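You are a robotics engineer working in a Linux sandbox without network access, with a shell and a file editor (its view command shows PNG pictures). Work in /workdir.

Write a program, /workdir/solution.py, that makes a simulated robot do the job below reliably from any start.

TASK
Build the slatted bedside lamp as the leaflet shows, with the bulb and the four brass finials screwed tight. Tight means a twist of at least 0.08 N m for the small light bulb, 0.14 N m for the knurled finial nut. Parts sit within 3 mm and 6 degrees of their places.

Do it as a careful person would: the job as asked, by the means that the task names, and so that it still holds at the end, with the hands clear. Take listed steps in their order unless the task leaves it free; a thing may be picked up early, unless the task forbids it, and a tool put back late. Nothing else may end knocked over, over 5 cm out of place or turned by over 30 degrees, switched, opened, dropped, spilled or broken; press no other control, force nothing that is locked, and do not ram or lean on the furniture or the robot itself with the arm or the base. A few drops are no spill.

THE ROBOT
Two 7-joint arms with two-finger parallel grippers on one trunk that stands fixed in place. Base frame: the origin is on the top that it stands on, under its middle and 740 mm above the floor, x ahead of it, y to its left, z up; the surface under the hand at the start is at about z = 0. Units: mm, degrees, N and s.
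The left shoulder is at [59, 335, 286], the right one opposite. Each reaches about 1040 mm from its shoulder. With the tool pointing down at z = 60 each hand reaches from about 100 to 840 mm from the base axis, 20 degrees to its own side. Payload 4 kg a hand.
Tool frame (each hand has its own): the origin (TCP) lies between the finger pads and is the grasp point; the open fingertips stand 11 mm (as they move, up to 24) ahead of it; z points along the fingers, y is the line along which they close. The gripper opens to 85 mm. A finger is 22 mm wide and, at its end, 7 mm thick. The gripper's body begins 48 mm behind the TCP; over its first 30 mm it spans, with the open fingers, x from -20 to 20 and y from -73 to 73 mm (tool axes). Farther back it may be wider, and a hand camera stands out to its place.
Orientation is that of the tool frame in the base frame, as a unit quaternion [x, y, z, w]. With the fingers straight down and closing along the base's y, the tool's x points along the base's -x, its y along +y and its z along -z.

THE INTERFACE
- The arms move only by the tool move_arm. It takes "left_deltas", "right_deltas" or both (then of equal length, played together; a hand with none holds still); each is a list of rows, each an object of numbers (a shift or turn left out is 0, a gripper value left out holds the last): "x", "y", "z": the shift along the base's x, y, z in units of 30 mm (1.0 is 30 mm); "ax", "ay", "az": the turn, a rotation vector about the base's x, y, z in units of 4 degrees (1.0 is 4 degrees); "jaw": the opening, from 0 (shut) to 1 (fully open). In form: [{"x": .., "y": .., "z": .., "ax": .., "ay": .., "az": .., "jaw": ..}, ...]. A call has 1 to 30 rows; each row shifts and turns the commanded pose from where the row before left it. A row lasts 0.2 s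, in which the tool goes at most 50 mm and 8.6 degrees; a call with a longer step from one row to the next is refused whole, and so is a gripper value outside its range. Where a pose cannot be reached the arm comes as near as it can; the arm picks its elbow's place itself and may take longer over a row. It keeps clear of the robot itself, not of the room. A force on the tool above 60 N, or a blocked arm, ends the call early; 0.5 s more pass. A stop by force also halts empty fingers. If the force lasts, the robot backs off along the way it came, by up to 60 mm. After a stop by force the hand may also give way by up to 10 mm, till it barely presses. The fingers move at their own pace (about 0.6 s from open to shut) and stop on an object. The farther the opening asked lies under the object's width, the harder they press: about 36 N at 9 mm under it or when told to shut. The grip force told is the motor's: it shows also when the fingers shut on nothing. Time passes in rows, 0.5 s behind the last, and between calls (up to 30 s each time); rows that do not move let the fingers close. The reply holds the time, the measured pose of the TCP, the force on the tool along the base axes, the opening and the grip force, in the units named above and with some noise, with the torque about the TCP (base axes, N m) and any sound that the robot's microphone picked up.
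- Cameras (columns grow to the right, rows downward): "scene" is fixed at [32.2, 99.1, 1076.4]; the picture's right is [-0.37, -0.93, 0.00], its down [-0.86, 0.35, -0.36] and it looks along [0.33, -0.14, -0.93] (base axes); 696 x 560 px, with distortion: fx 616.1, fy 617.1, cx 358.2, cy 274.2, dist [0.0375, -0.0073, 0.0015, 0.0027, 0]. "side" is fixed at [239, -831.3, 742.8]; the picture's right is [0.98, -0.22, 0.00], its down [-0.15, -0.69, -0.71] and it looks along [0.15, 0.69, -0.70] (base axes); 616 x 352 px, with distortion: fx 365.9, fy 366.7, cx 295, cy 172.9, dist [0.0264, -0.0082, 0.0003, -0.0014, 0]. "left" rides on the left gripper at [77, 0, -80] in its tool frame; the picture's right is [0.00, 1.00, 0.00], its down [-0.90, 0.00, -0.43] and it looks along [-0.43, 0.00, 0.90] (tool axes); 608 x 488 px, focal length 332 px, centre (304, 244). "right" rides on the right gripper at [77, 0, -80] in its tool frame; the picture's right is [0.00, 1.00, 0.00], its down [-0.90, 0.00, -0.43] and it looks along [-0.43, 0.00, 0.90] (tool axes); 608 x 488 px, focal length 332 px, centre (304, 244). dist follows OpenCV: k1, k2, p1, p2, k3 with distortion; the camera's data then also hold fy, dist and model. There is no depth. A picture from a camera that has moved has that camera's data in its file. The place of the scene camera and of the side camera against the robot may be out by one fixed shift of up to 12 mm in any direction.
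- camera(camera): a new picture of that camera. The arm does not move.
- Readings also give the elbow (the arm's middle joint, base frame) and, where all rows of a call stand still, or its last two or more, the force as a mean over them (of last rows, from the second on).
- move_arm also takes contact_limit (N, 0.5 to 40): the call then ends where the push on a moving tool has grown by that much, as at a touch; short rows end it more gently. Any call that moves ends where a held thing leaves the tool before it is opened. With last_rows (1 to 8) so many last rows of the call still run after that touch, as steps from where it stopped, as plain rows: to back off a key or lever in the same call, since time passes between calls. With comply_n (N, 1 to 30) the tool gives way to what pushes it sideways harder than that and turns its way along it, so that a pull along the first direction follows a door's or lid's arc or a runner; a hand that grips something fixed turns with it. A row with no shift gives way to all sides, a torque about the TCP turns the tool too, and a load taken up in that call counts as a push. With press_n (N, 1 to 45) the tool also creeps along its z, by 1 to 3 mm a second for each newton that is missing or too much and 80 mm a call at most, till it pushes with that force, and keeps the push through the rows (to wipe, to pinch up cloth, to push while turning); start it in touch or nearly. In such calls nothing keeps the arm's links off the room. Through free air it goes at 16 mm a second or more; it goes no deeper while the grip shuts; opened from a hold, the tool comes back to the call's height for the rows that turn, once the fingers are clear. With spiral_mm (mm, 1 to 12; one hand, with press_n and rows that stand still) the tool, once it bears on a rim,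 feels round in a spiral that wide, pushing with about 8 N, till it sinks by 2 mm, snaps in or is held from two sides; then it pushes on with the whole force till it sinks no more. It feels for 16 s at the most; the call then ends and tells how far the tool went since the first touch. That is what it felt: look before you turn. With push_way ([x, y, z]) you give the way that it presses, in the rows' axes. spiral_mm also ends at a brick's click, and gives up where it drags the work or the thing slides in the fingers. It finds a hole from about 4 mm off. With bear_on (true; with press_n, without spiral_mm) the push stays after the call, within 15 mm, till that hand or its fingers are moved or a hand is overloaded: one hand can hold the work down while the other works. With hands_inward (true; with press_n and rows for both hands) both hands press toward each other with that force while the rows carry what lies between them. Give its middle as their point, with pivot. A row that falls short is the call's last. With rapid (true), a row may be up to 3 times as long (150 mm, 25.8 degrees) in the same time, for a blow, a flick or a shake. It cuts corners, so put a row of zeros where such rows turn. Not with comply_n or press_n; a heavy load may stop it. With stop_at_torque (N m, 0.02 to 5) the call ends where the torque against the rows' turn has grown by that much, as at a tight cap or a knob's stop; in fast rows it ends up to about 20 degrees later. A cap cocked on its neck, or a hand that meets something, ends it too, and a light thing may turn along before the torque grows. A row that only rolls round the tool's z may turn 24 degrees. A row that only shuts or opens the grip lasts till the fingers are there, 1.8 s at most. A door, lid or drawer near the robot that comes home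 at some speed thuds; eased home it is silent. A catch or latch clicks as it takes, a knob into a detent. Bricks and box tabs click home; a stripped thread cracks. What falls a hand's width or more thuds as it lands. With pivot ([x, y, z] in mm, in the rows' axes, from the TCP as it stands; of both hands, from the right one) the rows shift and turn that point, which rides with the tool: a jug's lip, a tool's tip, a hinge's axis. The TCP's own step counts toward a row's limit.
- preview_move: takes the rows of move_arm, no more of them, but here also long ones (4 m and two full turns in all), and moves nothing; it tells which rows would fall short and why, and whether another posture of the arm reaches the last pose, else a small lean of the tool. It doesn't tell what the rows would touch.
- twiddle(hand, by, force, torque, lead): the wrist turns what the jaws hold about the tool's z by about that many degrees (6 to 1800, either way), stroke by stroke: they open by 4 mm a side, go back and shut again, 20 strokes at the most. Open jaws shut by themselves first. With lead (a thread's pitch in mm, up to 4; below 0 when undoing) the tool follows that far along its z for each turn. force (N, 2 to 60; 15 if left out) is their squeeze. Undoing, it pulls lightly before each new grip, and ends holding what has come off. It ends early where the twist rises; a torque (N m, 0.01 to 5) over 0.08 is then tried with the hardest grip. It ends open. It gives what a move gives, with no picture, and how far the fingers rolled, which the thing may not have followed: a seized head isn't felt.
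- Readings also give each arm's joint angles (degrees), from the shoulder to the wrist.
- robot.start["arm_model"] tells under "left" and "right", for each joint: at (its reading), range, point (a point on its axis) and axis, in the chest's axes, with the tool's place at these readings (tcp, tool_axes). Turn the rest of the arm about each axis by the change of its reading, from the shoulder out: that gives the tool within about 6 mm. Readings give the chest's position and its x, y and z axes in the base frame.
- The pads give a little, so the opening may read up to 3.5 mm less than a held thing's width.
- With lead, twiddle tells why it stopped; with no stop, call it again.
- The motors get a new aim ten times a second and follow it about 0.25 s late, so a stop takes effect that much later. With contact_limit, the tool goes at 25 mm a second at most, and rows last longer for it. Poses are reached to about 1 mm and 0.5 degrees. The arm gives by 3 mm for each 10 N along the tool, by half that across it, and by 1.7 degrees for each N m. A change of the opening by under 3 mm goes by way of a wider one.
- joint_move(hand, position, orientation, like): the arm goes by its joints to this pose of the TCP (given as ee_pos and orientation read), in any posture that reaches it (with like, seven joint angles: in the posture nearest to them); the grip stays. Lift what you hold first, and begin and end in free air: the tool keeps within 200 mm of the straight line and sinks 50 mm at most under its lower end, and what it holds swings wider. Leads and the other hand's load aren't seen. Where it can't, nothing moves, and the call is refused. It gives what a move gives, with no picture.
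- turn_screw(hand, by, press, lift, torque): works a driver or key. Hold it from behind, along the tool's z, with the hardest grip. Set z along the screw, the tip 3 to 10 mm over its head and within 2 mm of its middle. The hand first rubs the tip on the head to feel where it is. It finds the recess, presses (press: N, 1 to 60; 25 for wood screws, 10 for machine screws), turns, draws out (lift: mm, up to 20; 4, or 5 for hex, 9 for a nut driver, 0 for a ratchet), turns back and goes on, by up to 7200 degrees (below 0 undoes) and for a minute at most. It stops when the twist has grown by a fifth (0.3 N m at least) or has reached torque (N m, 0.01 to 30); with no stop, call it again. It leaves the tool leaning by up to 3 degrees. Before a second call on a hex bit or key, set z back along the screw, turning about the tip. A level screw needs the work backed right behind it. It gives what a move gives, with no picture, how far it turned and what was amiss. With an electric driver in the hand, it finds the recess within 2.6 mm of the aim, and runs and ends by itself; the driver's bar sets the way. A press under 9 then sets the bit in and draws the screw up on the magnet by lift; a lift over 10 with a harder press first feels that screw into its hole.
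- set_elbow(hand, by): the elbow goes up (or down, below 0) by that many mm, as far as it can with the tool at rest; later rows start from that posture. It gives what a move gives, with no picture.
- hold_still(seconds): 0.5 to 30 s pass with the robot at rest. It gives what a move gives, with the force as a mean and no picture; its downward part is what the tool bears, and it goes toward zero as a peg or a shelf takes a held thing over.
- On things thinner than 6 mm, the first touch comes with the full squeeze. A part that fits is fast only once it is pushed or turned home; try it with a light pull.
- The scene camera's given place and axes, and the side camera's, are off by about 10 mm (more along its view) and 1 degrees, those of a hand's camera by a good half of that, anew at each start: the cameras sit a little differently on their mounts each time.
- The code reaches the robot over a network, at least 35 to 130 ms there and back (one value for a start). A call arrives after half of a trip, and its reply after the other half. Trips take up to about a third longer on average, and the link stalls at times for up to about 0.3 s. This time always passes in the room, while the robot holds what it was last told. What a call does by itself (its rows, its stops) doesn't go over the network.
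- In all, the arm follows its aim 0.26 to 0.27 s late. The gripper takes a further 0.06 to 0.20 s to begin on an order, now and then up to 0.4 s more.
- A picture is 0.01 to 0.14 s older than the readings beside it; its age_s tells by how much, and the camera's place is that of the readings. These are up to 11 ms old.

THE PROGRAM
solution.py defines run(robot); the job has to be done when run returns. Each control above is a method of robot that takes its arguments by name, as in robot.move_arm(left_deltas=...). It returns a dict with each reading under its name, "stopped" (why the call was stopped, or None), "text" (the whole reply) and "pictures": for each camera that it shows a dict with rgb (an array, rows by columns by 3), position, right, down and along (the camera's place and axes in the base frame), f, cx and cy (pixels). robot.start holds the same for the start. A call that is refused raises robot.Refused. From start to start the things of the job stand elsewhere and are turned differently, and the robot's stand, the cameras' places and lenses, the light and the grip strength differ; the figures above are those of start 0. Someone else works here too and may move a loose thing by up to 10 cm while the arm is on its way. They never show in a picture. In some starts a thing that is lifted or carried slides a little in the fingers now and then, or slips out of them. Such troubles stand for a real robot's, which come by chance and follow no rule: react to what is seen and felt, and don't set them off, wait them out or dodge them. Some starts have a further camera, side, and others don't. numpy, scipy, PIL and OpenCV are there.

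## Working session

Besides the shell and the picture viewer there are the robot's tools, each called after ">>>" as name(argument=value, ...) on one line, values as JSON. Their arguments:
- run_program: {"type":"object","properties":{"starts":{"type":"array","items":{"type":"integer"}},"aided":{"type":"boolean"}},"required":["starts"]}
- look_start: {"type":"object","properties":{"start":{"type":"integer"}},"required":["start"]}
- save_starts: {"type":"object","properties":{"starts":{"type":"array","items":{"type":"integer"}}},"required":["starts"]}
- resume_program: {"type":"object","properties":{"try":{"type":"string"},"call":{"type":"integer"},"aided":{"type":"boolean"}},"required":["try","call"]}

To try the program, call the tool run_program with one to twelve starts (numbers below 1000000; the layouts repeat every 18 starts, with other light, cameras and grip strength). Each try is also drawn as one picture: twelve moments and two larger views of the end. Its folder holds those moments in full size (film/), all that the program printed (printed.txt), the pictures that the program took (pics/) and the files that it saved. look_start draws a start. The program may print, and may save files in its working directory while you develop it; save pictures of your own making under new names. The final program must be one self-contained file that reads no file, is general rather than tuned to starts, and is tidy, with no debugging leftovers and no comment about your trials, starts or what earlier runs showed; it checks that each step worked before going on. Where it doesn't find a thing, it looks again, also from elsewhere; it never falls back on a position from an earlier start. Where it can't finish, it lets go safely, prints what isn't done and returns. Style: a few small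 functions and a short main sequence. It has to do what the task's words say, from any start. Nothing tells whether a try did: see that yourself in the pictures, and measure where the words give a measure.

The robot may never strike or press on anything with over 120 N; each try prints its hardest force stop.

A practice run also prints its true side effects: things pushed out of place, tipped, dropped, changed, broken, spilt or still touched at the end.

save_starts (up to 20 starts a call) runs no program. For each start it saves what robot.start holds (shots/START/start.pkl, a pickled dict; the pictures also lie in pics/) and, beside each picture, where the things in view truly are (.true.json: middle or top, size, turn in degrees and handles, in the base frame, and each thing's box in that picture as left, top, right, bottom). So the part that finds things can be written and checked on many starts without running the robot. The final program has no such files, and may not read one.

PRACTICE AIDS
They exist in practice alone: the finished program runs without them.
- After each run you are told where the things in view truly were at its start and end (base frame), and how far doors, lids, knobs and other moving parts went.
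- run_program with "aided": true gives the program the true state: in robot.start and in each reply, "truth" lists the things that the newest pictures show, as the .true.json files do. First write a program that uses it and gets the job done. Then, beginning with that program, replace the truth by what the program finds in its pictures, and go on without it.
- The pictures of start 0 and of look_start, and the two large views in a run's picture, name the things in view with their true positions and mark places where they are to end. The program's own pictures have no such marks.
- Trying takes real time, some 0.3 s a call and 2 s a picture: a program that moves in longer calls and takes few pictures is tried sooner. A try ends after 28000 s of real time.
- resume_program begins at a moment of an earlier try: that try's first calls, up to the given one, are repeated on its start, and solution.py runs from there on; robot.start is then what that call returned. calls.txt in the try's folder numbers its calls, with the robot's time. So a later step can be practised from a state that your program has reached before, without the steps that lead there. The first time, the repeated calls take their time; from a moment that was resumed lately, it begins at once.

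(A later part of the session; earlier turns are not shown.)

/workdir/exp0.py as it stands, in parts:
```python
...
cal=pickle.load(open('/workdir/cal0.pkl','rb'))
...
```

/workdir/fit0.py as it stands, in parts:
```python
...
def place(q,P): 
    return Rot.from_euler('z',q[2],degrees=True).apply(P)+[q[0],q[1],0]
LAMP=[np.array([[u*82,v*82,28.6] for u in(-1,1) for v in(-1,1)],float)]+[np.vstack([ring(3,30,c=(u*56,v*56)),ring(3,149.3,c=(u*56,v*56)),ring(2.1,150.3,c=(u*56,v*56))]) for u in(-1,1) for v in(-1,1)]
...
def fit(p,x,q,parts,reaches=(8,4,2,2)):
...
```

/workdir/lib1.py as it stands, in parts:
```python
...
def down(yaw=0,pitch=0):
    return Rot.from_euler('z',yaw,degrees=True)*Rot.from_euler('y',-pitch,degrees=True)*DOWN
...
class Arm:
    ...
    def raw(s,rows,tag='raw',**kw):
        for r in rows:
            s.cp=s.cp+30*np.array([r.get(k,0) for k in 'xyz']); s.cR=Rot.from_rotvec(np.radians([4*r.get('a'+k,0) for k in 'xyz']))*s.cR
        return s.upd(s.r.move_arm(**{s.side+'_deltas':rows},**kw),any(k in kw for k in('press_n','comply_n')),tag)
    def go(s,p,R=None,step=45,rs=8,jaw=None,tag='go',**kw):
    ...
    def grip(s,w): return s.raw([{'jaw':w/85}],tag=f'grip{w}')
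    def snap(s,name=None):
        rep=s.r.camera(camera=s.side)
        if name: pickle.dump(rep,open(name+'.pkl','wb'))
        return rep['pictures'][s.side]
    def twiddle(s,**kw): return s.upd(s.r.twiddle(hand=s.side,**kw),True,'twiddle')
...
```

>>> resume_program(try="007_start0", call=88)

```text
start 0: the program ran to its end; ended at 346 s after 73 calls; force stops 0; side effects: none; picture: runs/008_start0/film.png
truly, at the start (base frame, mm): lamp base middle [299.0, -106.0, 75.0], turned -91.0 degrees; frosted sleeve middle [419.0, -409.0, 52.0], turned -51.0 degrees; walnut slat middle [261.0, 276.0, 11.0], turned 2.0 degrees; walnut slat middle [370.0, 118.0, 11.0], turned -2.0 degrees; maple slat middle [206.0, -358.0, 11.0], turned 3.0 degrees; maple slat middle [324.0, -504.0, 11.0], turned -21.0 degrees; walnut slat middle [358.0, 232.0, 11.0], turned 2.0 degrees; walnut slat middle [496.0, 304.0, 11.0], turned -93.0 degrees; maple slat middle [180.0, -222.0, 11.0], turned 1.0 degrees; maple slat middle [406.0, -240.0, 11.0], turned -12.0 degrees; walnut slat middle [252.0, 372.0, 11.0], turned -149.0 degrees; walnut slat middle [227.0, 37.0, 11.0], turned -26.0 degrees; small light bulb middle [620.0, -190.0, 39.0], turned -113.0 degrees; knurled finial nut middle [436.0, -175.0, 11.0], turned 123.0 degrees; knurled finial nut middle [494.0, -160.0, 11.0], turned 107.0 degrees; knurled finial nut middle [447.0, 187.0, 11.0], turned -140.0 degrees
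truly, at the end (base frame, mm): lamp base middle [299.0, -106.0, 75.0], turned -93.0 degrees; frosted sleeve middle [300.0, -106.0, 82.0], turned -53.0 degrees; walnut slat middle [261.0, 276.0, 11.0], turned 2.0 degrees; walnut slat middle [355.0, -109.0, 41.0], turned 87.0 degrees; maple slat middle [206.0, -358.0, 11.0], turned 3.0 degrees; maple slat middle [324.0, -504.0, 11.0], turned -21.0 degrees; walnut slat middle [358.0, 232.0, 11.0], turned 2.0 degrees; walnut slat middle [496.0, 304.0, 11.0], turned -93.0 degrees; maple slat middle [180.0, -222.0, 11.0], turned 1.0 degrees; maple slat middle [406.0, -240.0, 11.0], turned -12.0 degrees; walnut slat middle [252.0, 372.0, 11.0], turned -149.0 degrees; walnut slat middle [243.0, -104.0, 41.0], turned 87.0 degrees; small light bulb middle [299.0, -106.0, 78.0], turned -141.0 degrees; knurled finial nut middle [436.0, -175.0, 11.0], turned 123.0 degrees; knurled finial nut middle [494.0, -160.0, 11.0], turned 107.0 degrees; knurled finial nut middle [447.0, 187.0, 11.0], turned -140.0 degrees
0.1] T [-0.05, 0.0, 0.02]
     press xy [ 0.8 -1.2] yaw 0.10 bot 136.1 F [-0.5 -0.2  1.4] T [0.04, -0.01, -0.01] 2.6
     press xy [ 0.5 -0.8] yaw 0.27 bot 128.1 F [-0.9  0.   0.3] T [0.01, 0.04, -0.07] 2.6
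5 [-0.58  0.65] xy [0.1 0.4] yaw 0.11 bot 136.3 F [ 0.3 -0.9  0. ] T [-0.06, 0.0, -0.01]
     pos xy [0.4 0.1] yaw -0.38 bot 135.4 F [ 0.9  0.1 -0.5] T [-0.01, 0.01, 0.0] 3.8
     pos xy [-0.4  0.2] yaw -0.22 bot 135.5 F [-0.9 -0.9 -0.7] T [-0.07, -0.01, -0.01] 3.9
     pos xy [-0.2  0.3] yaw -0.22 bot 134.7 F [-0.6 -1.2 -0.2] T [-0.01, 0.04, -0.04] 3.8
6 [-0.36 -0.14] xy [-0.3 -0.4] yaw -0.22 bot 128.5 F [ 0.1 -0.4  0.6] T [0.01, 0.02, 0.0]
7 [-0.68  0.31] xy [-0.4  0.4] yaw -0.14 bot 136.1 F [-0.5  1.6  1.8] T [-0.05, 0.04, -0.01]
     pos xy [-0.5  0.2] yaw -0.14 bot 134.2 F [ 0.2 -0.3  0.1] T [0.02, 0.0, 0.02] 3.9
8 [ 0.21 -0.21] xy [-0.1 -0.2] yaw 0.35 bot 136.2 F [-0.3  0.3  0.4] T [0.05, 0.0, -0.03]
     press xy [ 0.  -1.1] yaw 0.35 bot 122.5 F [-0.3 -0.4 -1. ] T [0.0, -0.02, -0.01] 2.7
9 [0.87 0.33] xy [0.5 0.4] yaw 0.27 bot 136.3 F [ 0.  -0.6  0.6] T [-0.02, -0.01, 0.01]
     pos xy [0.8 0.3] yaw -0.14 bot 134.8 F [-0.6  0.1  0.2] T [0.0, 0.02, 0.02] 3.8
10 [ 0.34 -0.2 ] xy [ 0.9 -0.6] yaw -0.22 bot 136.3 F [0.3 0.6 0.9] T [0.05, 0.0, 0.0]
     press xy [ 0.3 -0.5] yaw -0.54 bot 129.1 F [-0.9 -0.6 -0.4] T [0.03, 0.02, 0.02] 2.6
11 [0.4  0.05] xy [-0.1  0.4] yaw 0.11 bot 136.1 F [-0.7 -1.1  0.1] T [-0.03, 0.02, 0.01]
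     pos xy [ 0.7 -0.7] yaw -0.14 bot 134.4 F [ 0.7 -0.7 -0.4] T [0.0, -0.02, -0.03] 3.8
12 [-0.03  0.7 ] xy [0.6 0.1] yaw 0.43 bot 127.8 F [0.6 0.  0. ] T [-0.02, 0.03, 0.0]
13 [-0.26  0.13] xy [0.4 0.1] yaw -0.14 bot 127.5 F [-0.8  1.  -0.3] T [0.06, 0.02, 0.01]
14 [ 0.17 -0.29] xy [ 0.7 -0.9] yaw -0.14 bot 135.4 F [-0.1  0.   0.2] T [0.05, 0.01, 0.03]
     press xy [ 0.7 -1.1] yaw 0.11 bot 124.9 F [-0.8  0.3 -0.1] T [0.02, 0.04, -0.01] 2.6
15 [ 0.7  -0.49] xy [0.9 0. ] yaw 0.11 bot 136.1 F [0.  1.4 1.1] T [-0.07, 0.01, -0.02]
     pos xy [ 0.5 -0.9] yaw -0.46 bot 134.3 F [-0.4  0.4 -0.7] T [0.0, 0.02, 0.0] 3.9
343.4 l grip24 [ 355.3 -110.7  142.5] [ 0.   0.  86.8] F [-0.2  0.  -0.5] T [-0.02, -0.01, -0.01] w 24.0 0.1 
344.5 l go[ 355.6 -109.8  230. ] [ 356.1 -110.4  231. ] [-0.1  0.1 86.8] F [ 0.3 -0.6 -0.1] T [0.02, 0.05, 0.02] w 23.6 0.0 
345.6 l go[ 298 -106  240] [ 298.8 -106.6  241.2] [-0.1  0.1 86.8] F [-0.9 -0.4 -0.1] T [-0.03, -0.03, -0.02] w 24.0 0.0 
(array([ 298.78, -107.06,  -92.76]), np.float64(0.7353535353535353))
```

```bash
cd /workdir; d=$(ls -d runs/* | tail -1); head -c 2500 $d/printed.txt | cut -c1-120
```

```text
0 [ 0.25 -0.41] xy [-0.1 -1.1] yaw -0.63 bot 136.2 F [0.3 0.1 0.4] T [0.08, -0.02, -0.01]
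     press xy [ 0.3 -0.8] yaw -0.38 bot 135.9 F [-0.8  0.   4.3] T [0.24, 0.03, 0.03] 2.7
     press xy [ 0.2 -0.6] yaw -0.38 bot 128.7 F [-1.4 -0.1  0.2] T [-0.04, -0.01, -0.02] 2.7
1 [-0.87  0.56] xy [-0.8  0.5] yaw 0.11 bot 136.2 F [ 0.4 -0.6  2. ] T [0.01, -0.03, 0.01]
     pos xy [-0.5  0.1] yaw -0.14 bot 133.8 F [ 1.6  0.6 -0.4] T [-0.01, -0.04, -0.05] 3.9
2 [0.19 0.41] xy [0.4 0.1] yaw -0.06 bot 127.6 F [ 0.1  0.1 -0.3] T [0.0, 0.01, 0.02]
3 [0.78 0.57] xy [0.7 0.2] yaw -0.38 bot 135.9 F [-0.6 -0.9  0.8] T [0.04, 0.02, 0.05]
     pos xy [0.7 0.2] yaw -0.38 bot 134.6 F [-1.  -0.6 -0.5] T [-0.05, 0.01, 0.05] 3.9
4 [ 0.64 -0.84] xy [ 0.5 -1.2] yaw 0.27 bot 136.2 F [ 0.   0.4 -0.1] T [-0.05, 0.0, 0.02]
     press xy [ 0.8 -1.2] yaw 0.10 bot 136.1 F [-0.5 -0.2  1.4] T [0.04, -0.01, -0.01] 2.6
     press xy [ 0.5 -0.8] yaw 0.27 bot 128.1 F [-0.9  0.   0.3] T [0.01, 0.04, -0.07] 2.6
5 [-0.58  0.65] xy [0.1 0.4] yaw 0.11 bot 136.3 F [ 0.3 -0.9  0. ] T [-0.06, 0.0, -0.01]
     pos xy [0.4 0.1] yaw -0.38 bot 135.4 F [ 0.9  0.1 -0.5] T [-0.01, 0.01, 0.0] 3.8
     pos xy [-0.4  0.2] yaw -0.22 bot 135.5 F [-0.9 -0.9 -0.7] T [-0.07, -0.01, -0.01] 3.9
     pos xy [-0.2  0.3] yaw -0.22 bot 134.7 F [-0.6 -1.2 -0.2] T [-0.01, 0.04, -0.04] 3.8
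6 [-0.36 -0.14] xy [-0.3 -0.4] yaw -0.22 bot 128.5 F [ 0.1 -0.4  0.6] T [0.01, 0.02, 0.0]
7 [-0.68  0.31] xy [-0.4  0.4] yaw -0.14 bot 136.1 F [-0.5  1.6  1.8] T [-0.05, 0.04, -0.01]
     pos xy [-0.5  0.2] yaw -0.14 bot 134.2 F [ 0.2 -0.3  0.1] T [0.02, 0.0, 0.02] 3.9
8 [ 0.21 -0.21] xy [-0.1 -0.2] yaw 0.35 bot 136.2 F [-0.3  0.3  0.4] T [0.05, 0.0, -0.03]
     press xy [ 0.  -1.1] yaw 0.35 bot 122.5 F [-0.3 -0.4 -1. ] T [0.0, -0.02, -0.01] 2.7
9 [0.87 0.33] xy [0.5 0.4] yaw 0.27 bot 136.3 F [ 0.  -0.6  0.6] T [-0.02, -0.01, 0.01]
     pos xy [0.8 0.3] yaw -0.14 bot 134.8 F [-0.6  0.1  0.2] T [0.0, 0.02, 0.02] 3.8
10 [ 0.34 -0.2 ] xy [ 0.9 -0.6] yaw -0.22 bot 136.3 F [0.3 0.6 0.9] T [0.05, 0.0, 0.0]
     press xy [ 0.3 -0.5] yaw -0.54 bot 129.1 F [-0.9 -0.6 -0.4] T [0.03, 0.02, 0.02] 2.6
11 [0.4  0.05] xy [-0.1  0.4] yaw 0.11 bot 136.1 F [-0.7 -1.1  0.1] T [-0.03, 0.02, 0.01]
     pos xy [ 0.7 -0.7] yaw -0.14 bot 134.4 F [ 0.7 -0.7 -0.4] T [0.0, -0.02, -0.03] 3.8
12 [-0.03  0.7 ] xy [0.6 0.1] yaw 0.43 bot 127.8 F [0.6 0.  0. ] T [-0.02, 0.03, 0.0]
13 [-0.26  0.13] xy [0.4 0.1] yaw -0.14 bot 127.5 F [-0.8  1.  -0.3] T [0.06, 0.02, 0.01]
14 
```

```bash
cd /workdir; cat > solution.py <<'E'
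import sys; sys.path.insert(0,'/workdir')
from exp0 import *
def run(robot):
    L=Arm(robot,'left'); A=Arm(robot,'right')
    L.go([300,350,250],down(0))
    A.go([494,-160,230],down(-90),jaw=45); A.go([494,-160,110]); A.snap()
    A.go([494,-160,27.5],step=20); A.snap(); A.grip(0); A.snap()
    A.go([494,-160,230]); A.go([299,-106,240],down(-2.8)); p=A.snap(); lamp,q=fit(p,cal['right'],[299,-106.3,-92.8],LAMP); print(lamp,q)
    t=place(lamp,np.array([[56,56,0.]]))[0]; print(t)
    A.go(t+[0,0,185],down(0)); A.snap()
    A.go(t+[0,0,160],step=2,contact_limit=3); A.snap()
    A.raw([{}]*3,press_n=5)
    for k in range(8):
        A.twiddle(by=540,force=15,lead=1,torque=0.17)
        if A.rep['stopped']: break
    A.snap()
    A.go(A.cp+[0,0,50]); A.go([299,-106,240]); p=A.snap(); print(fit(p,cal['right'],lamp,LAMP))
E
tail -1 runs/008_start0/calls.txt
```

```text
161 345.8 s camera
```

>>> resume_program(try="008_start0", call=161)

```text
start 0: the program ran to its end; ended at 541 s after 24 calls; force stops 0; side effects: none; picture: runs/009_start0/film.png
truly, at the start (base frame, mm): lamp base middle [299.0, -106.0, 75.0], turned -91.0 degrees; frosted sleeve middle [419.0, -409.0, 52.0], turned -51.0 degrees; walnut slat middle [261.0, 276.0, 11.0], turned 2.0 degrees; walnut slat middle [370.0, 118.0, 11.0], turned -2.0 degrees; maple slat middle [206.0, -358.0, 11.0], turned 3.0 degrees; maple slat middle [324.0, -504.0, 11.0], turned -21.0 degrees; walnut slat middle [358.0, 232.0, 11.0], turned 2.0 degrees; walnut slat middle [496.0, 304.0, 11.0], turned -93.0 degrees; maple slat middle [180.0, -222.0, 11.0], turned 1.0 degrees; maple slat middle [406.0, -240.0, 11.0], turned -12.0 degrees; walnut slat middle [252.0, 372.0, 11.0], turned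 -149.0 degrees; walnut slat middle [227.0, 37.0, 11.0], turned -26.0 degrees; small light bulb middle [620.0, -190.0, 39.0], turned -113.0 degrees; knurled finial nut middle [436.0, -175.0, 11.0], turned 123.0 degrees; knurled finial nut middle [494.0, -160.0, 11.0], turned 107.0 degrees; knurled finial nut middle [447.0, 187.0, 11.0], turned -140.0 degrees
truly, at the end (base frame, mm): lamp base middle [300.0, -107.0, 75.0], turned -93.0 degrees; frosted sleeve middle [301.0, -107.0, 82.0], turned -53.0 degrees; walnut slat middle [261.0, 276.0, 11.0], turned 2.0 degrees; walnut slat middle [355.0, -110.0, 41.0], turned 87.0 degrees; maple slat middle [206.0, -358.0, 11.0], turned 3.0 degrees; maple slat middle [324.0, -504.0, 11.0], turned -21.0 degrees; walnut slat middle [358.0, 232.0, 11.0], turned 2.0 degrees; walnut slat middle [496.0, 304.0, 11.0], turned -93.0 degrees; maple slat middle [180.0, -222.0, 11.0], turned 1.0 degrees; maple slat middle [406.0, -240.0, 11.0], turned -12.0 degrees; walnut slat middle [252.0, 372.0, 11.0], turned -149.0 degrees; walnut slat middle [244.0, -105.0, 41.0], turned 87.0 degrees; small light bulb middle [300.0, -107.0, 78.0], turned -141.0 degrees; knurled finial nut middle [436.0, -175.0, 11.0], turned 123.0 degrees; knurled finial nut middle [353.0, -166.0, 151.0], turned -158.0 degrees; knurled finial nut middle [447.0, 187.0, 11.0], turned -140.0 degrees
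348.7 l go[300 350 250] [299.2 350.5 248.3] [-0.5  0.   0.1] F [-0.2  0.2 -0.3] T [0.0, -0.05, -0.02] w 23.9 0.1 
352.4 r go[ 494 -160  230] [ 494.3 -160.2  231.2] [  0.2  -0.1 -90. ] F [ 0.  -0.2  0.3] T [0.01, 0.03, -0.02] w 45.4 0.0 
353.7 r go[ 494 -160  110] [ 493.8 -160.4  112.2] [  0.1  -0.1 -89.9] F [-0.3 -0.3  0.1] T [-0.01, -0.02, 0.01] w 45.4 0.1 
355.4 r go[ 494.  -160.    27.5] [ 493.2 -159.9   28. ] [ -0.   -0.2 -89.9] F [-0.1  0.4  0.1] T [-0.03, -0.02, -0.05] w 45.4 0.0 
358.1 r grip0 [ 493.3 -160.    28.3] [  0.1  -0.1 -89.9] F [-1.7 -0.3  2.2] T [0.0, -0.02, -0.01] w 21.2 35.3 
359.9 r go[ 494 -160  230] [ 494.6 -160.   231.5] [  0.2  -0.  -89.9] F [ 0.3  0.7 -0.1] T [0.02, 0.03, 0.03] w 21.2 36.3 
363.0 r go[ 299 -106  240] [ 300.  -106.6  240.3] [-0.2  0.2 -2.8] F [0.  0.6 0. ] T [-0.02, -0.01, 0.01] w 21.2 35.6 
[ 298.84 -106.67  -92.75] 0.7363636363636363
[ 352.09 -165.29    0.  ]
364.4 r go[ 352.1 -165.3  185. ] [ 351.9 -166.5  185.6] [ 0.1 -0.2 -0. ] F [-0.3  0.  -0.3] T [-0.03, 0.0, -0.01] w 21.2 35.9 
366.8 r go[ 352.1 -165.3  160. ] [ 352.2 -165.6  174.4] [ 0.1 -0.2 -0. ] F [-0.5 -0.8  0. ] T [-0.01, 0.01, 0.0] w 21.2 35.9 {'stopped': "stopped in row 8 (right hand): the force on the tool changed by as much as was asked; the commanded pose now lies on the row's line, as f
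368.2 r raw [ 352.2 -165.6  174.4] [ 0.1 -0.2 -0. ] F [-1.6 -1.2  5. ] T [-0.02, 0.06, 0.02] w 21.2 35.9 
403.7 r twiddle [ 352.2 -165.8  173.7] [ -0.1  -0.3 179.5] F [-0.2 -0.4  0.7] T [0.01, 0.01, 0.02] w 32.6 0.1 {'fingers rolled': 540.0, 'strokes': 4}
448.5 r twiddle [ 352.2 -165.9  172.7] [ -0.7  -0.6 179.5] F [0.2 0.  0.1] T [-0.01, 0.0, -0.01] w 32.1 0.1 {'fingers rolled': 540.0, 'strokes': 5}
486.5 r twiddle [ 352.  -165.8  171.3] [ 1.   0.3 -0.5] F [ 0.   0.3 -0.6] T [-0.01, -0.02, 0.0] w 32.1 0.0 {'fingers rolled': 540.0, 'strokes': 4}
538.6 r twiddle [ 353.1 -165.9  170.2] [ 1.4 -0.8 60. ] F [-0.1 -0.2  0.4] T [-0.02, 0.0, 0.02] w 32.1 0.0 {'stopped': 'the twist at the wrist rose to the torque asked for', 'fingers rolled': 502.0, 'strokes': 5}
539.8 r go[ 353.1 -165.9  220.2] [ 353.  -166.3  221. ] [ 1.3 -0.9 60. ] F [ 0.3  0.4 -0.3] T [-0.04, 0.02, 0.0] w 32.1 0.0 
540.9 r go[ 299 -106  240] [ 298.1 -105.6  239.6] [ 1.2 -0.7 60. ] F [ 0.2 -0.8 -0.4] T [-0.04, 0.0, -0.04] w 32.1 0.1 
(array([ 299.67, -106.39,  -92.78]), np.float64(0.7744874715261959))
```

```bash
cd /workdir && ls && cat dev.py && cat fit0.py && cat lib1.py && cat exp0.py
```

```text
__pycache__
cal0.pkl
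dev.py
exp0.py
fit0.py
lib0.py
lib1.py
mont.py
pics
runs
shots
solution.py
start0
v
import pickle, numpy as np, cv2, sys, itertools, json, glob
from scipy.spatial.transform import Rotation as Rot
from scipy.optimize import least_squares
np.set_printoptions(precision=3,suppress=True,linewidth=150)
def axes(p): return np.array([p['right'],p['down'],p['along']]).T
def orth(M):
    u,_,v=np.linalg.svd(M); return u@v
def cam(p,x):
    A=orth(axes(p)); return p['position']+A@x[:3], A@Rot.from_rotvec(np.radians(x[3:6])).as_matrix()
def hit(p,x,uv,z):
    uv=np.atleast_2d(uv)
    c,A=cam(p,x); dd=np.c_[(uv[:,0]-304)/p['f'],(uv[:,1]-244)/p['f'],np.ones(len(uv))]@A.T
    return c+dd*((z-c[2])/dd[:,2])[:,None]
def proj(p,x,P):
    c,A=cam(p,x); q=(np.atleast_2d(P)-c)@A
    return q[:,:2]/q[:,2:]*p['f']+[304,244]
def circ(c,r,z,n=40):
    a=np.linspace(0,2*np.pi,n); return np.c_[c[0]+r*np.cos(a),c[1]+r*np.sin(a),np.full(n,z)]
def zoom(p,x,curves,box,s=5):
    x0,y0,x1,y1=box
    im=cv2.resize(p['rgb'][y0:y1,x0:x1,::-1],None,fx=s,fy=s,interpolation=cv2.INTER_CUBIC)
    for c in curves:
        q=(proj(p,x,c)-[x0,y0]+0.5)*s-0.5
        cv2.polylines(im,[np.round(q*16).astype(np.int32)],False,(255,0,255),1,cv2.LINE_AA,4)
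    return im
from dev import *
from scipy import ndimage as ndi
def ring(r,z,n=24,c=(0,0)):
    a=np.arange(n)*2*np.pi/n; return np.c_[c[0]+r*np.cos(a),c[1]+r*np.sin(a),np.full(n,z)]
def place(q,P): 
    return Rot.from_euler('z',q[2],degrees=True).apply(P)+[q[0],q[1],0]
LAMP=[np.array([[u*82,v*82,28.6] for u in(-1,1) for v in(-1,1)],float)]+[np.vstack([ring(3,30,c=(u*56,v*56)),ring(3,149.3,c=(u*56,v*56)),ring(2.1,150.3,c=(u*56,v*56))]) for u in(-1,1) for v in(-1,1)]
def contour(p,x,q,parts,step=3):
    P=[];N=[]
    for part in parts:
        uv=proj(p,x,place(q,part)); idx=cv2.convexHull(uv.astype(np.float32),returnPoints=False).ravel()
        idx=np.r_[idx,idx[0]]; e=np.diff(uv[idx],axis=0); l=np.linalg.norm(e,axis=1); s=np.r_[0,np.cumsum(l)]
        t=np.arange(0,s[-1],step); k=np.searchsorted(s,t,'right')-1; f=((t-s[k])/l[k])[:,None]
        P.append(part[idx[k]]*(1-f)+part[idx[k+1]]*f); N.append(np.c_[e[k,1],-e[k,0]]/l[k,None])
    return np.vstack(P),np.vstack(N)
def fit(p,x,q,parts,reaches=(8,4,2,2)):
    q=np.array(q,float); img=cv2.GaussianBlur(p['rgb'].astype(np.float32),(0,0),0.7)
    for r in reaches:
        P,N=contour(p,x,q,parts); uv=proj(p,x,place(q,P))
        ok=(uv>r+2).all(1)&(uv<np.array([608,488])-r-3).all(1); P,N,uv=P[ok],N[ok],uv[ok]
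        t=np.arange(-r-1,r+1.01,0.25); g=(uv[:,None]+t[None,:,None]*N[:,None]).astype(np.float32)
        pr=cv2.remap(img,g[...,0],g[...,1],cv2.INTER_CUBIC)
        d=np.linalg.norm(pr[:,8:]-pr[:,:-8],axis=2); tt=t[4:-4]
        k=d.argmax(1); good=(d.max(1)>15)&(k>0)&(k<len(tt)-1)
        tgt=uv+tt[k,None]*N
        s=least_squares(lambda v:((proj(p,x,place(v,P[good]))-tgt[good])*N[good]).sum(1),q,loss='cauchy',f_scale=max(r/4,0.5))
        q=s.x
    return q,(np.abs(s.fun)<1).sum()/len(P)
def loadpic(f):
    p=json.load(open(f[:-4]+'.json')); p={k:np.array(v) if isinstance(v,list) else v for k,v in p.items()}; p['rgb']=cv2.imread(f)[:,:,::-1].copy(); return p
if __name__=='__main__':
    cal=pickle.load(open('/tmp/cal0.pkl','rb'))
    for n in range(26):
        r=pickle.load(open(f'runs/003_start0/cal{n:02d}.pkl','rb')); side=list(r['pictures'])[0]
        print(n,*fit(r['pictures'][side],cal[side],[299,-106,-91],LAMP))
    for n in ('014','017','019','023','026','029'):
        print(n,*fit(loadpic(f'runs/004_start0/pics/{n}_right.png'),cal['right'],[299,-106,-92],LAMP))
import numpy as np, cv2, time, pickle
from scipy.spatial.transform import Rotation as Rot
np.set_printoptions(precision=2,suppress=True,linewidth=150)
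DOWN = Rot.from_quat([0,1,0,0])
def down(yaw=0,pitch=0):
    return Rot.from_euler('z',yaw,degrees=True)*Rot.from_euler('y',-pitch,degrees=True)*DOWN
KNOWN=None
class Arm:
    def __init__(s,robot,side):
        s.r=robot; s.side=side; s.upd(robot.start,True)
    def upd(s,rep,sync=True,tag=None):
        s.rep=rep; h=s.side
        s.p=np.array(rep[h+'_ee_pos']); s.R=Rot.from_quat(rep[h+'_orientation'])
        s.F=np.array(rep[h+'_ft_force']); s.w=rep[h+'_grip_width']
        if sync or rep['stopped']: s.cp,s.cR=s.p.copy(),s.R
        if tag:
            extra={k:v for k,v in rep.items() if not k.startswith(('stopped in','left_','right_','chest','left joints','right joints')) and k not in('text','pictures','time','truth') and v is not None}
            print(f"{rep['time']:.1f}",h[0],tag,s.p,np.round((s.R*DOWN.inv()).as_euler('xyz',degrees=True),1),'F',s.F,'T',rep[h+'_wrist_torque'],'w',s.w,rep[h+'_finger_force'],str(extra)[:150] if extra else '')
        return rep
    def raw(s,rows,tag='raw',**kw):
        for r in rows:
            s.cp=s.cp+30*np.array([r.get(k,0) for k in 'xyz']); s.cR=Rot.from_rotvec(np.radians([4*r.get('a'+k,0) for k in 'xyz']))*s.cR
        return s.upd(s.r.move_arm(**{s.side+'_deltas':rows},**kw),any(k in kw for k in('press_n','comply_n')),tag)
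    def go(s,p,R=None,step=45,rs=8,jaw=None,tag='go',**kw):
        R=s.cR if R is None else R
        d=np.array(p,float)-s.cp; w=np.degrees((R*s.cR.inv()).as_rotvec())
        n=int(max(1,np.ceil(np.linalg.norm(d)/step),np.ceil(np.linalg.norm(w)/rs)))
        row=dict(zip(('x','y','z','ax','ay','az'),map(float,np.r_[d/30/n,w/4/n])))
        if jaw is not None: row['jaw']=jaw/85
        rows=[dict(row) for _ in range(n)]
        for i in range(0,len(rows),30):
            s.raw(rows[i:i+30],tag=tag+str(np.round(p,1)),**kw)
            if s.rep['stopped']: break
        return s.rep
    def grip(s,w): return s.raw([{'jaw':w/85}],tag=f'grip{w}')
    def snap(s,name=None):
        rep=s.r.camera(camera=s.side)
        if name: pickle.dump(rep,open(name+'.pkl','wb'))
        return rep['pictures'][s.side]
    def twiddle(s,**kw): return s.upd(s.r.twiddle(hand=s.side,**kw),True,'twiddle')
    def hold(s,t=0.5): return s.upd(s.r.hold_still(seconds=t),False,'hold')
import sys; sys.path.insert(0,'/workdir')
from lib1 import *
from fit0 import *
np.set_printoptions(precision=2,suppress=True,linewidth=150)
cal=pickle.load(open('/workdir/cal0.pkl','rb'))
def holes(p,k=21,amax=250):
    g=cv2.cvtColor(p['rgb'],cv2.COLOR_RGB2GRAY).astype(np.float32)
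    g=cv2.GaussianBlur(g,(0,0),0.7)
    bg=cv2.morphologyEx(g,cv2.MORPH_CLOSE,cv2.getStructuringElement(cv2.MORPH_ELLIPSE,(k,k)))
    r=1-g/(bg+5)
    n,lab,st,cen=cv2.connectedComponentsWithStats((r>0.35).astype(np.uint8))
    out=[]
    for i in range(1,n):
        x,y,w,h,a=st[i]
        if 12<a<amax and a>0.62*w*h and max(w,h)<1.8*min(w,h) and x>2 and y>2 and x+w<605 and y+h<485:
            m=cv2.dilate((lab==i).astype(np.uint8),np.ones((3,3)))>0
            yy,xx=np.nonzero(m); ww=np.clip((r[m]-0.15)/0.4,0,1)
            out.append(((xx*ww).sum()/ww.sum(),(yy*ww).sum()/ww.sum(),a))
    return np.array(out)
def slat_pose(p,x,c,yaw):
    W=hit(p,x,holes(p,41,900),21.5)[:,:2]; u=np.array([np.cos(np.radians(yaw)),np.sin(np.radians(yaw))])
    a=W[np.linalg.norm(W-(c-56*u),axis=1).argmin()]; b=W[np.linalg.norm(W-(c+56*u),axis=1).argmin()]
    y=np.degrees(np.arctan2(*(b-a)[::-1])); y=yaw+(y-yaw+180)%360-180
    print('slat',(a+b)/2,y,np.linalg.norm(b-a)); return (a+b)/2,y
def lay(A,c,yaw,lamp,pyaw,sign,layer,off=(0,0),mode='plain'):
    x=cal[A.side]
    A.go([*c,230],down(yaw),jaw=40); A.go([*c,110]); c,yaw=slat_pose(A.snap(),x,np.array(c),yaw)
    A.go([*c,29],down(yaw),step=25); A.grip(0); g=A.p.copy(); gR=A.R
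    A.go([*c,230]); A.go([*lamp[:2],230],down(pyaw)); p=A.snap(); lamp,q=fit(p,x,lamp,LAMP); print('lamp',lamp,q)
    pyaw=pyaw+(lamp[2]-pyaw+45)%90-45
    R=down(pyaw); t=np.r_[lamp[:2],0]+R.apply([0,56*sign,0])
    inhand=gR.inv().apply(np.r_[c,0]-g); print('inhand',inhand)
    t=t-R.apply([inhand[0],0,0])+R.apply([*off,0]); z0=150.3+g[2]
    A.go([*t[:2],z0+8],R); A.snap()
    A.go([*t[:2],z0-12],step=2,contact_limit=3); A.hold(); A.snap()
    if A.p[2]>z0-6:
        rep=A.raw([{}]*3,press_n=5,spiral_mm=3,tag='spiral'); A.snap()
    A.go([*A.cp[:2],max(128,30+22*layer+g[2]-3)],step=10,contact_limit=5); A.hold(); A.snap()
    A.grip(24); A.snap()
    A.go([*A.cp[:2],230]); A.snap()
    return lamp
def servo(A,pt,tgt,R,tol=0.3,n=4):
    for k in range(n):
        e=tgt-(A.p+A.R.apply(pt)); w=(R*A.R.inv())
        if np.linalg.norm(e[:2])<tol and w.magnitude()<np.radians(0.25): break
        A.go(A.cp+0.7*e,Rot.from_rotvec(0.7*w.as_rotvec())*A.cR,tag='servo')
def wiggle(A,r,down_mm,n=12,turns=1.5,yaw=0,**kw):
    t=np.linspace(0,1,n+1); rad=r*np.minimum(1,np.minimum(t*3,(1-t)*6)); a=2*np.pi*turns*t
    P=np.c_[rad*np.cos(a),rad*np.sin(a),-down_mm*np.minimum(1,t*6)]
    return A.raw([dict(zip('xyz',map(float,d/30))) for d in np.diff(P,axis=0)],tag='wiggle',**kw)
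def lay(A,c,yaw,lamp,pyaw,sign,layer,off=(0,0),mode='plain'):
    x=cal[A.side]
    A.go([*c,230],down(yaw),jaw=40,tag=''); A.go([*c,110]); c,yaw=slat_pose(A.snap(),x,np.array(c),yaw)
    A.go([*c,32],down(yaw),step=25); A.grip(0); g=A.p.copy(); gR=A.R
    A.go([*c,230]); A.go([*lamp[:2],230],down(pyaw)); p=A.snap(); lamp,q=fit(p,x,lamp,LAMP); print('lamp',lamp,q)
    pyaw=pyaw+(lamp[2]-pyaw+45)%90-45
    R=down(pyaw); t=np.r_[lamp[:2],0]+R.apply([0,56*sign,0])+R.apply([*off,0])
    pt=gR.inv().apply(np.r_[c,0]-g); pt[1]=0
    A.go(t+[0,0,154]-R.apply(pt),R)
    servo(A,pt,t+[0,0,154],R)
    for k in range(5):
        A.go([*A.cp[:2],125+pt[2]],step=4,contact_limit=3)
        b=A.p+A.R.apply(pt); print('   bottom',b-t)
        if b[2]<130: break
        if mode=='plain': wiggle(A,0.8+0.3*k,1.2)
        else: wiggle(A,0.8+0.3*k,0,press_n=3)
    A.go([*A.cp[:2],max(124,30+22*layer+g[2]-3)],step=10,contact_limit=5)
    A.grip(24); 
    A.go([*A.cp[:2],230]); A.snap()
    return lamp
```

```bash
cd /workdir && cat solution.py && ls shots/0 shots/0/pics && cat shots/0/pics/*scene.true.json | head -c 3000
```

```text
import sys; sys.path.insert(0,'/workdir')
from exp0 import *
def run(robot):
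    L=Arm(robot,'left'); A=Arm(robot,'right')
    L.go([300,350,250],down(0))
    A.go([494,-160,230],down(-90),jaw=45); A.go([494,-160,110]); A.snap()
    A.go([494,-160,27.5],step=20); A.snap(); A.grip(0); A.snap()
    A.go([494,-160,230]); A.go([299,-106,240],down(-2.8)); p=A.snap(); lamp,q=fit(p,cal['right'],[299,-106.3,-92.8],LAMP); print(lamp,q)
    t=place(lamp,np.array([[56,56,0.]]))[0]; print(t)
    A.go(t+[0,0,185],down(0)); A.snap()
    A.go(t+[0,0,160],step=2,contact_limit=3); A.snap()
    A.raw([{}]*3,press_n=5)
    for k in range(8):
        A.twiddle(by=540,force=15,lead=1,torque=0.17)
        if A.rep['stopped']: break
    A.snap()
    A.go(A.cp+[0,0,50]); A.go([299,-106,240]); p=A.snap(); print(fit(p,cal['right'],lamp,LAMP))
shots/0:
pics
start.pkl

shots/0/pics:
000_left.json
000_left.png
000_left.true.json
000_right.json
000_right.png
000_right.true.json
000_scene.json
000_scene.png
000_scene.true.json
000_side.json
000_side.png
000_side.true.json
{"time_s": 0.0, "things": [{"name": "lamp base", "centre": [299.0, -106.0, 75.0], "size": [164.0, 164.0, 150.0], "yaw": -91.0, "tilt": 0, "foot_top_z": [0.0, 151.0], "box": [357, 256, 478, 385]}, {"name": "frosted sleeve", "centre": [419.0, -409.0, 52.0], "size": [58.0, 58.0, 104.0], "yaw": -51.0, "tilt": 0, "foot_top_z": [0.0, 104.0], "box": [519, 175, 565, 230]}, {"name": "walnut slat", "centre": [261.0, 276.0, 11.0], "size": [150.0, 16.0, 22.0], "yaw": 2.0, "tilt": 0, "foot_top_z": [0.0, 22.0], "box": [198, 383, 237, 472]}, {"name": "walnut slat", "centre": [370.0, 118.0, 11.0], "size": [150.0, 16.0, 22.0], "yaw": -2.0, "tilt": 0, "foot_top_z": [0.0, 22.0], "box": [267, 295, 302, 377]}, {"name": "maple slat", "centre": [206.0, -358.0, 11.0], "size": [150.0, 16.0, 22.0], "yaw": 3.0, "tilt": 0, "foot_top_z":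 [0.0, 22.0], "box": [539, 282, 595, 362]}, {"name": "maple slat", "centre": [324.0, -504.0, 11.0], "size": [150.0, 16.0, 22.0], "yaw": -21.0, "tilt": 0, "foot_top_z": [0.0, 22.0], "box": [593, 200, 618, 278]}, {"name": "walnut slat", "centre": [358.0, 232.0, 11.0], "size": [150.0, 16.0, 22.0], "yaw": 2.0, "tilt": 0, "foot_top_z": [0.0, 22.0], "box": [206, 323, 246, 406]}, {"name": "walnut slat", "centre": [496.0, 304.0, 11.0], "size": [150.0, 16.0, 22.0], "yaw": -93.0, "tilt": 0, "foot_top_z": [0.0, 22.0], "box": [121, 291, 208, 328]}, {"name": "maple slat", "centre": [180.0, -222.0, 11.0], "size": [150.0, 16.0, 22.0], "yaw": 1.0, "tilt": 0, "foot_top_z": [0.0, 22.0], "box": [479, 322, 530, 406]}, {"name": "maple slat", "centre": [406.0, -240.0, 11.0], "size": [150.0, 16.0, 22.0], "yaw": -12.0, "tilt": 0, "foot_top_z": [0.0, 22.0], "box": [445, 211, 473, 289]}, {"name": "walnut slat", "centre": [252.0, 372.0, 11.0], "size": [150.0, 16.0, 22.0], "yaw": -149.0, "tilt": 0, "foot_top_z": [0.0, 22.0], "box": [125, 421, 201, 488]}, {"name": "walnut slat", "centre": [227.0, 37.0, 11.0], "size": [150.0, 16.0, 22.0], "yaw": -26.0, "tilt": 0, "foot_top_z": [0.0, 22.0], "box": [348, 348, 364, 438]}, {"name": "small light bulb", "centre": [620.0, -190.0, 39.0], "size": [45.0, 45.0, 78.0], "yaw": -113.0, "tilt": 0, "foot_top_z": [0.0, 78.0], "box": [379, 143, 402, 172]}, {"name": "knurled finial nut", "centre": [436.0, -175.0, 11.0], "size": [22.0, 22.0, 22.0], "yaw": 123.0, "tilt": 0, "foot_top_z": [0.0, 22.0], "box": [414, 242, 425, 255]}, {"name": "knurled finial nut", "centre": [494.0, -160.0, 11.0], "size": [22.0, 22.0, 22.0], "yaw": 107.0, "tilt": 0, "foot_top_z": [0.0, 22.0], "box": [394, 219, 406, 232]}, {"name": "knurled finial nut", "centre": [447.0, 187.0, 11.0], "size":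 [22.0, 22.0, 22.0], "yaw": -140.0, "tilt": 0, "foot_top_z": [0.0, 22.0], "box": [229, 304, 242, 318]}]}
```

View /workdir/start0/pics/000_scene.png

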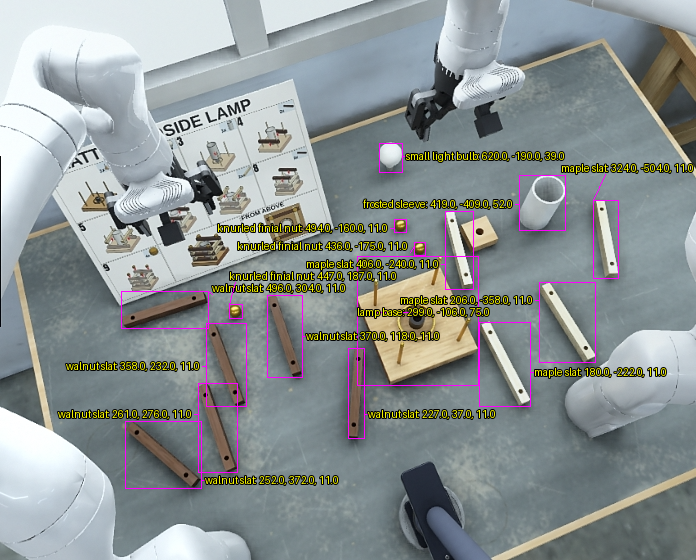

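```bash
cd /workdir && cat mont.py; python mont.py v/sc_a.png 3 0.9 $(for i in 0 1 2 3 4 5; do echo shots/$i/pics/000_scene.png; done); python mont.py v/sc_b.png 3 0.9 $(for i in 6 7 8 9 10 11; do echo shots/$i/pics/000_scene.png; done); python mont.py v/sc_c.png 3 0.9 $(for i in 12 13 14 15 16 17; do echo shots/$i/pics/000_scene.png; done); ls v
```

```text
import sys, cv2, numpy as np, glob, os
# usage: mont.py out cols scale files...
out,cols,s=sys.argv[1],int(sys.argv[2]),float(sys.argv[3]); ims=[]
for f in sys.argv[4:]:
    im=cv2.imread(f); im=cv2.resize(im,(int(608*s),int(488*s)),interpolation=cv2.INTER_AREA if s<1 else cv2.INTER_CUBIC)
    cv2.putText(im,os.path.basename(f)[:-4],(5,18),0,0.6,(0,0,255),2); ims.append(im)
while len(ims)%cols: ims.append(np.zeros_like(ims[0]))
cv2.imwrite(out,np.vstack([np.hstack(ims[i:i+cols]) for i in range(0,len(ims),cols)]))
a.png
b.png
c.png
d.png
left0.png
left1.png
left2.png
right0.png
right1.png
right2.png
sc_a.png
sc_b.png
sc_c.png
scene0.png
scene1.png
scene2.png
```

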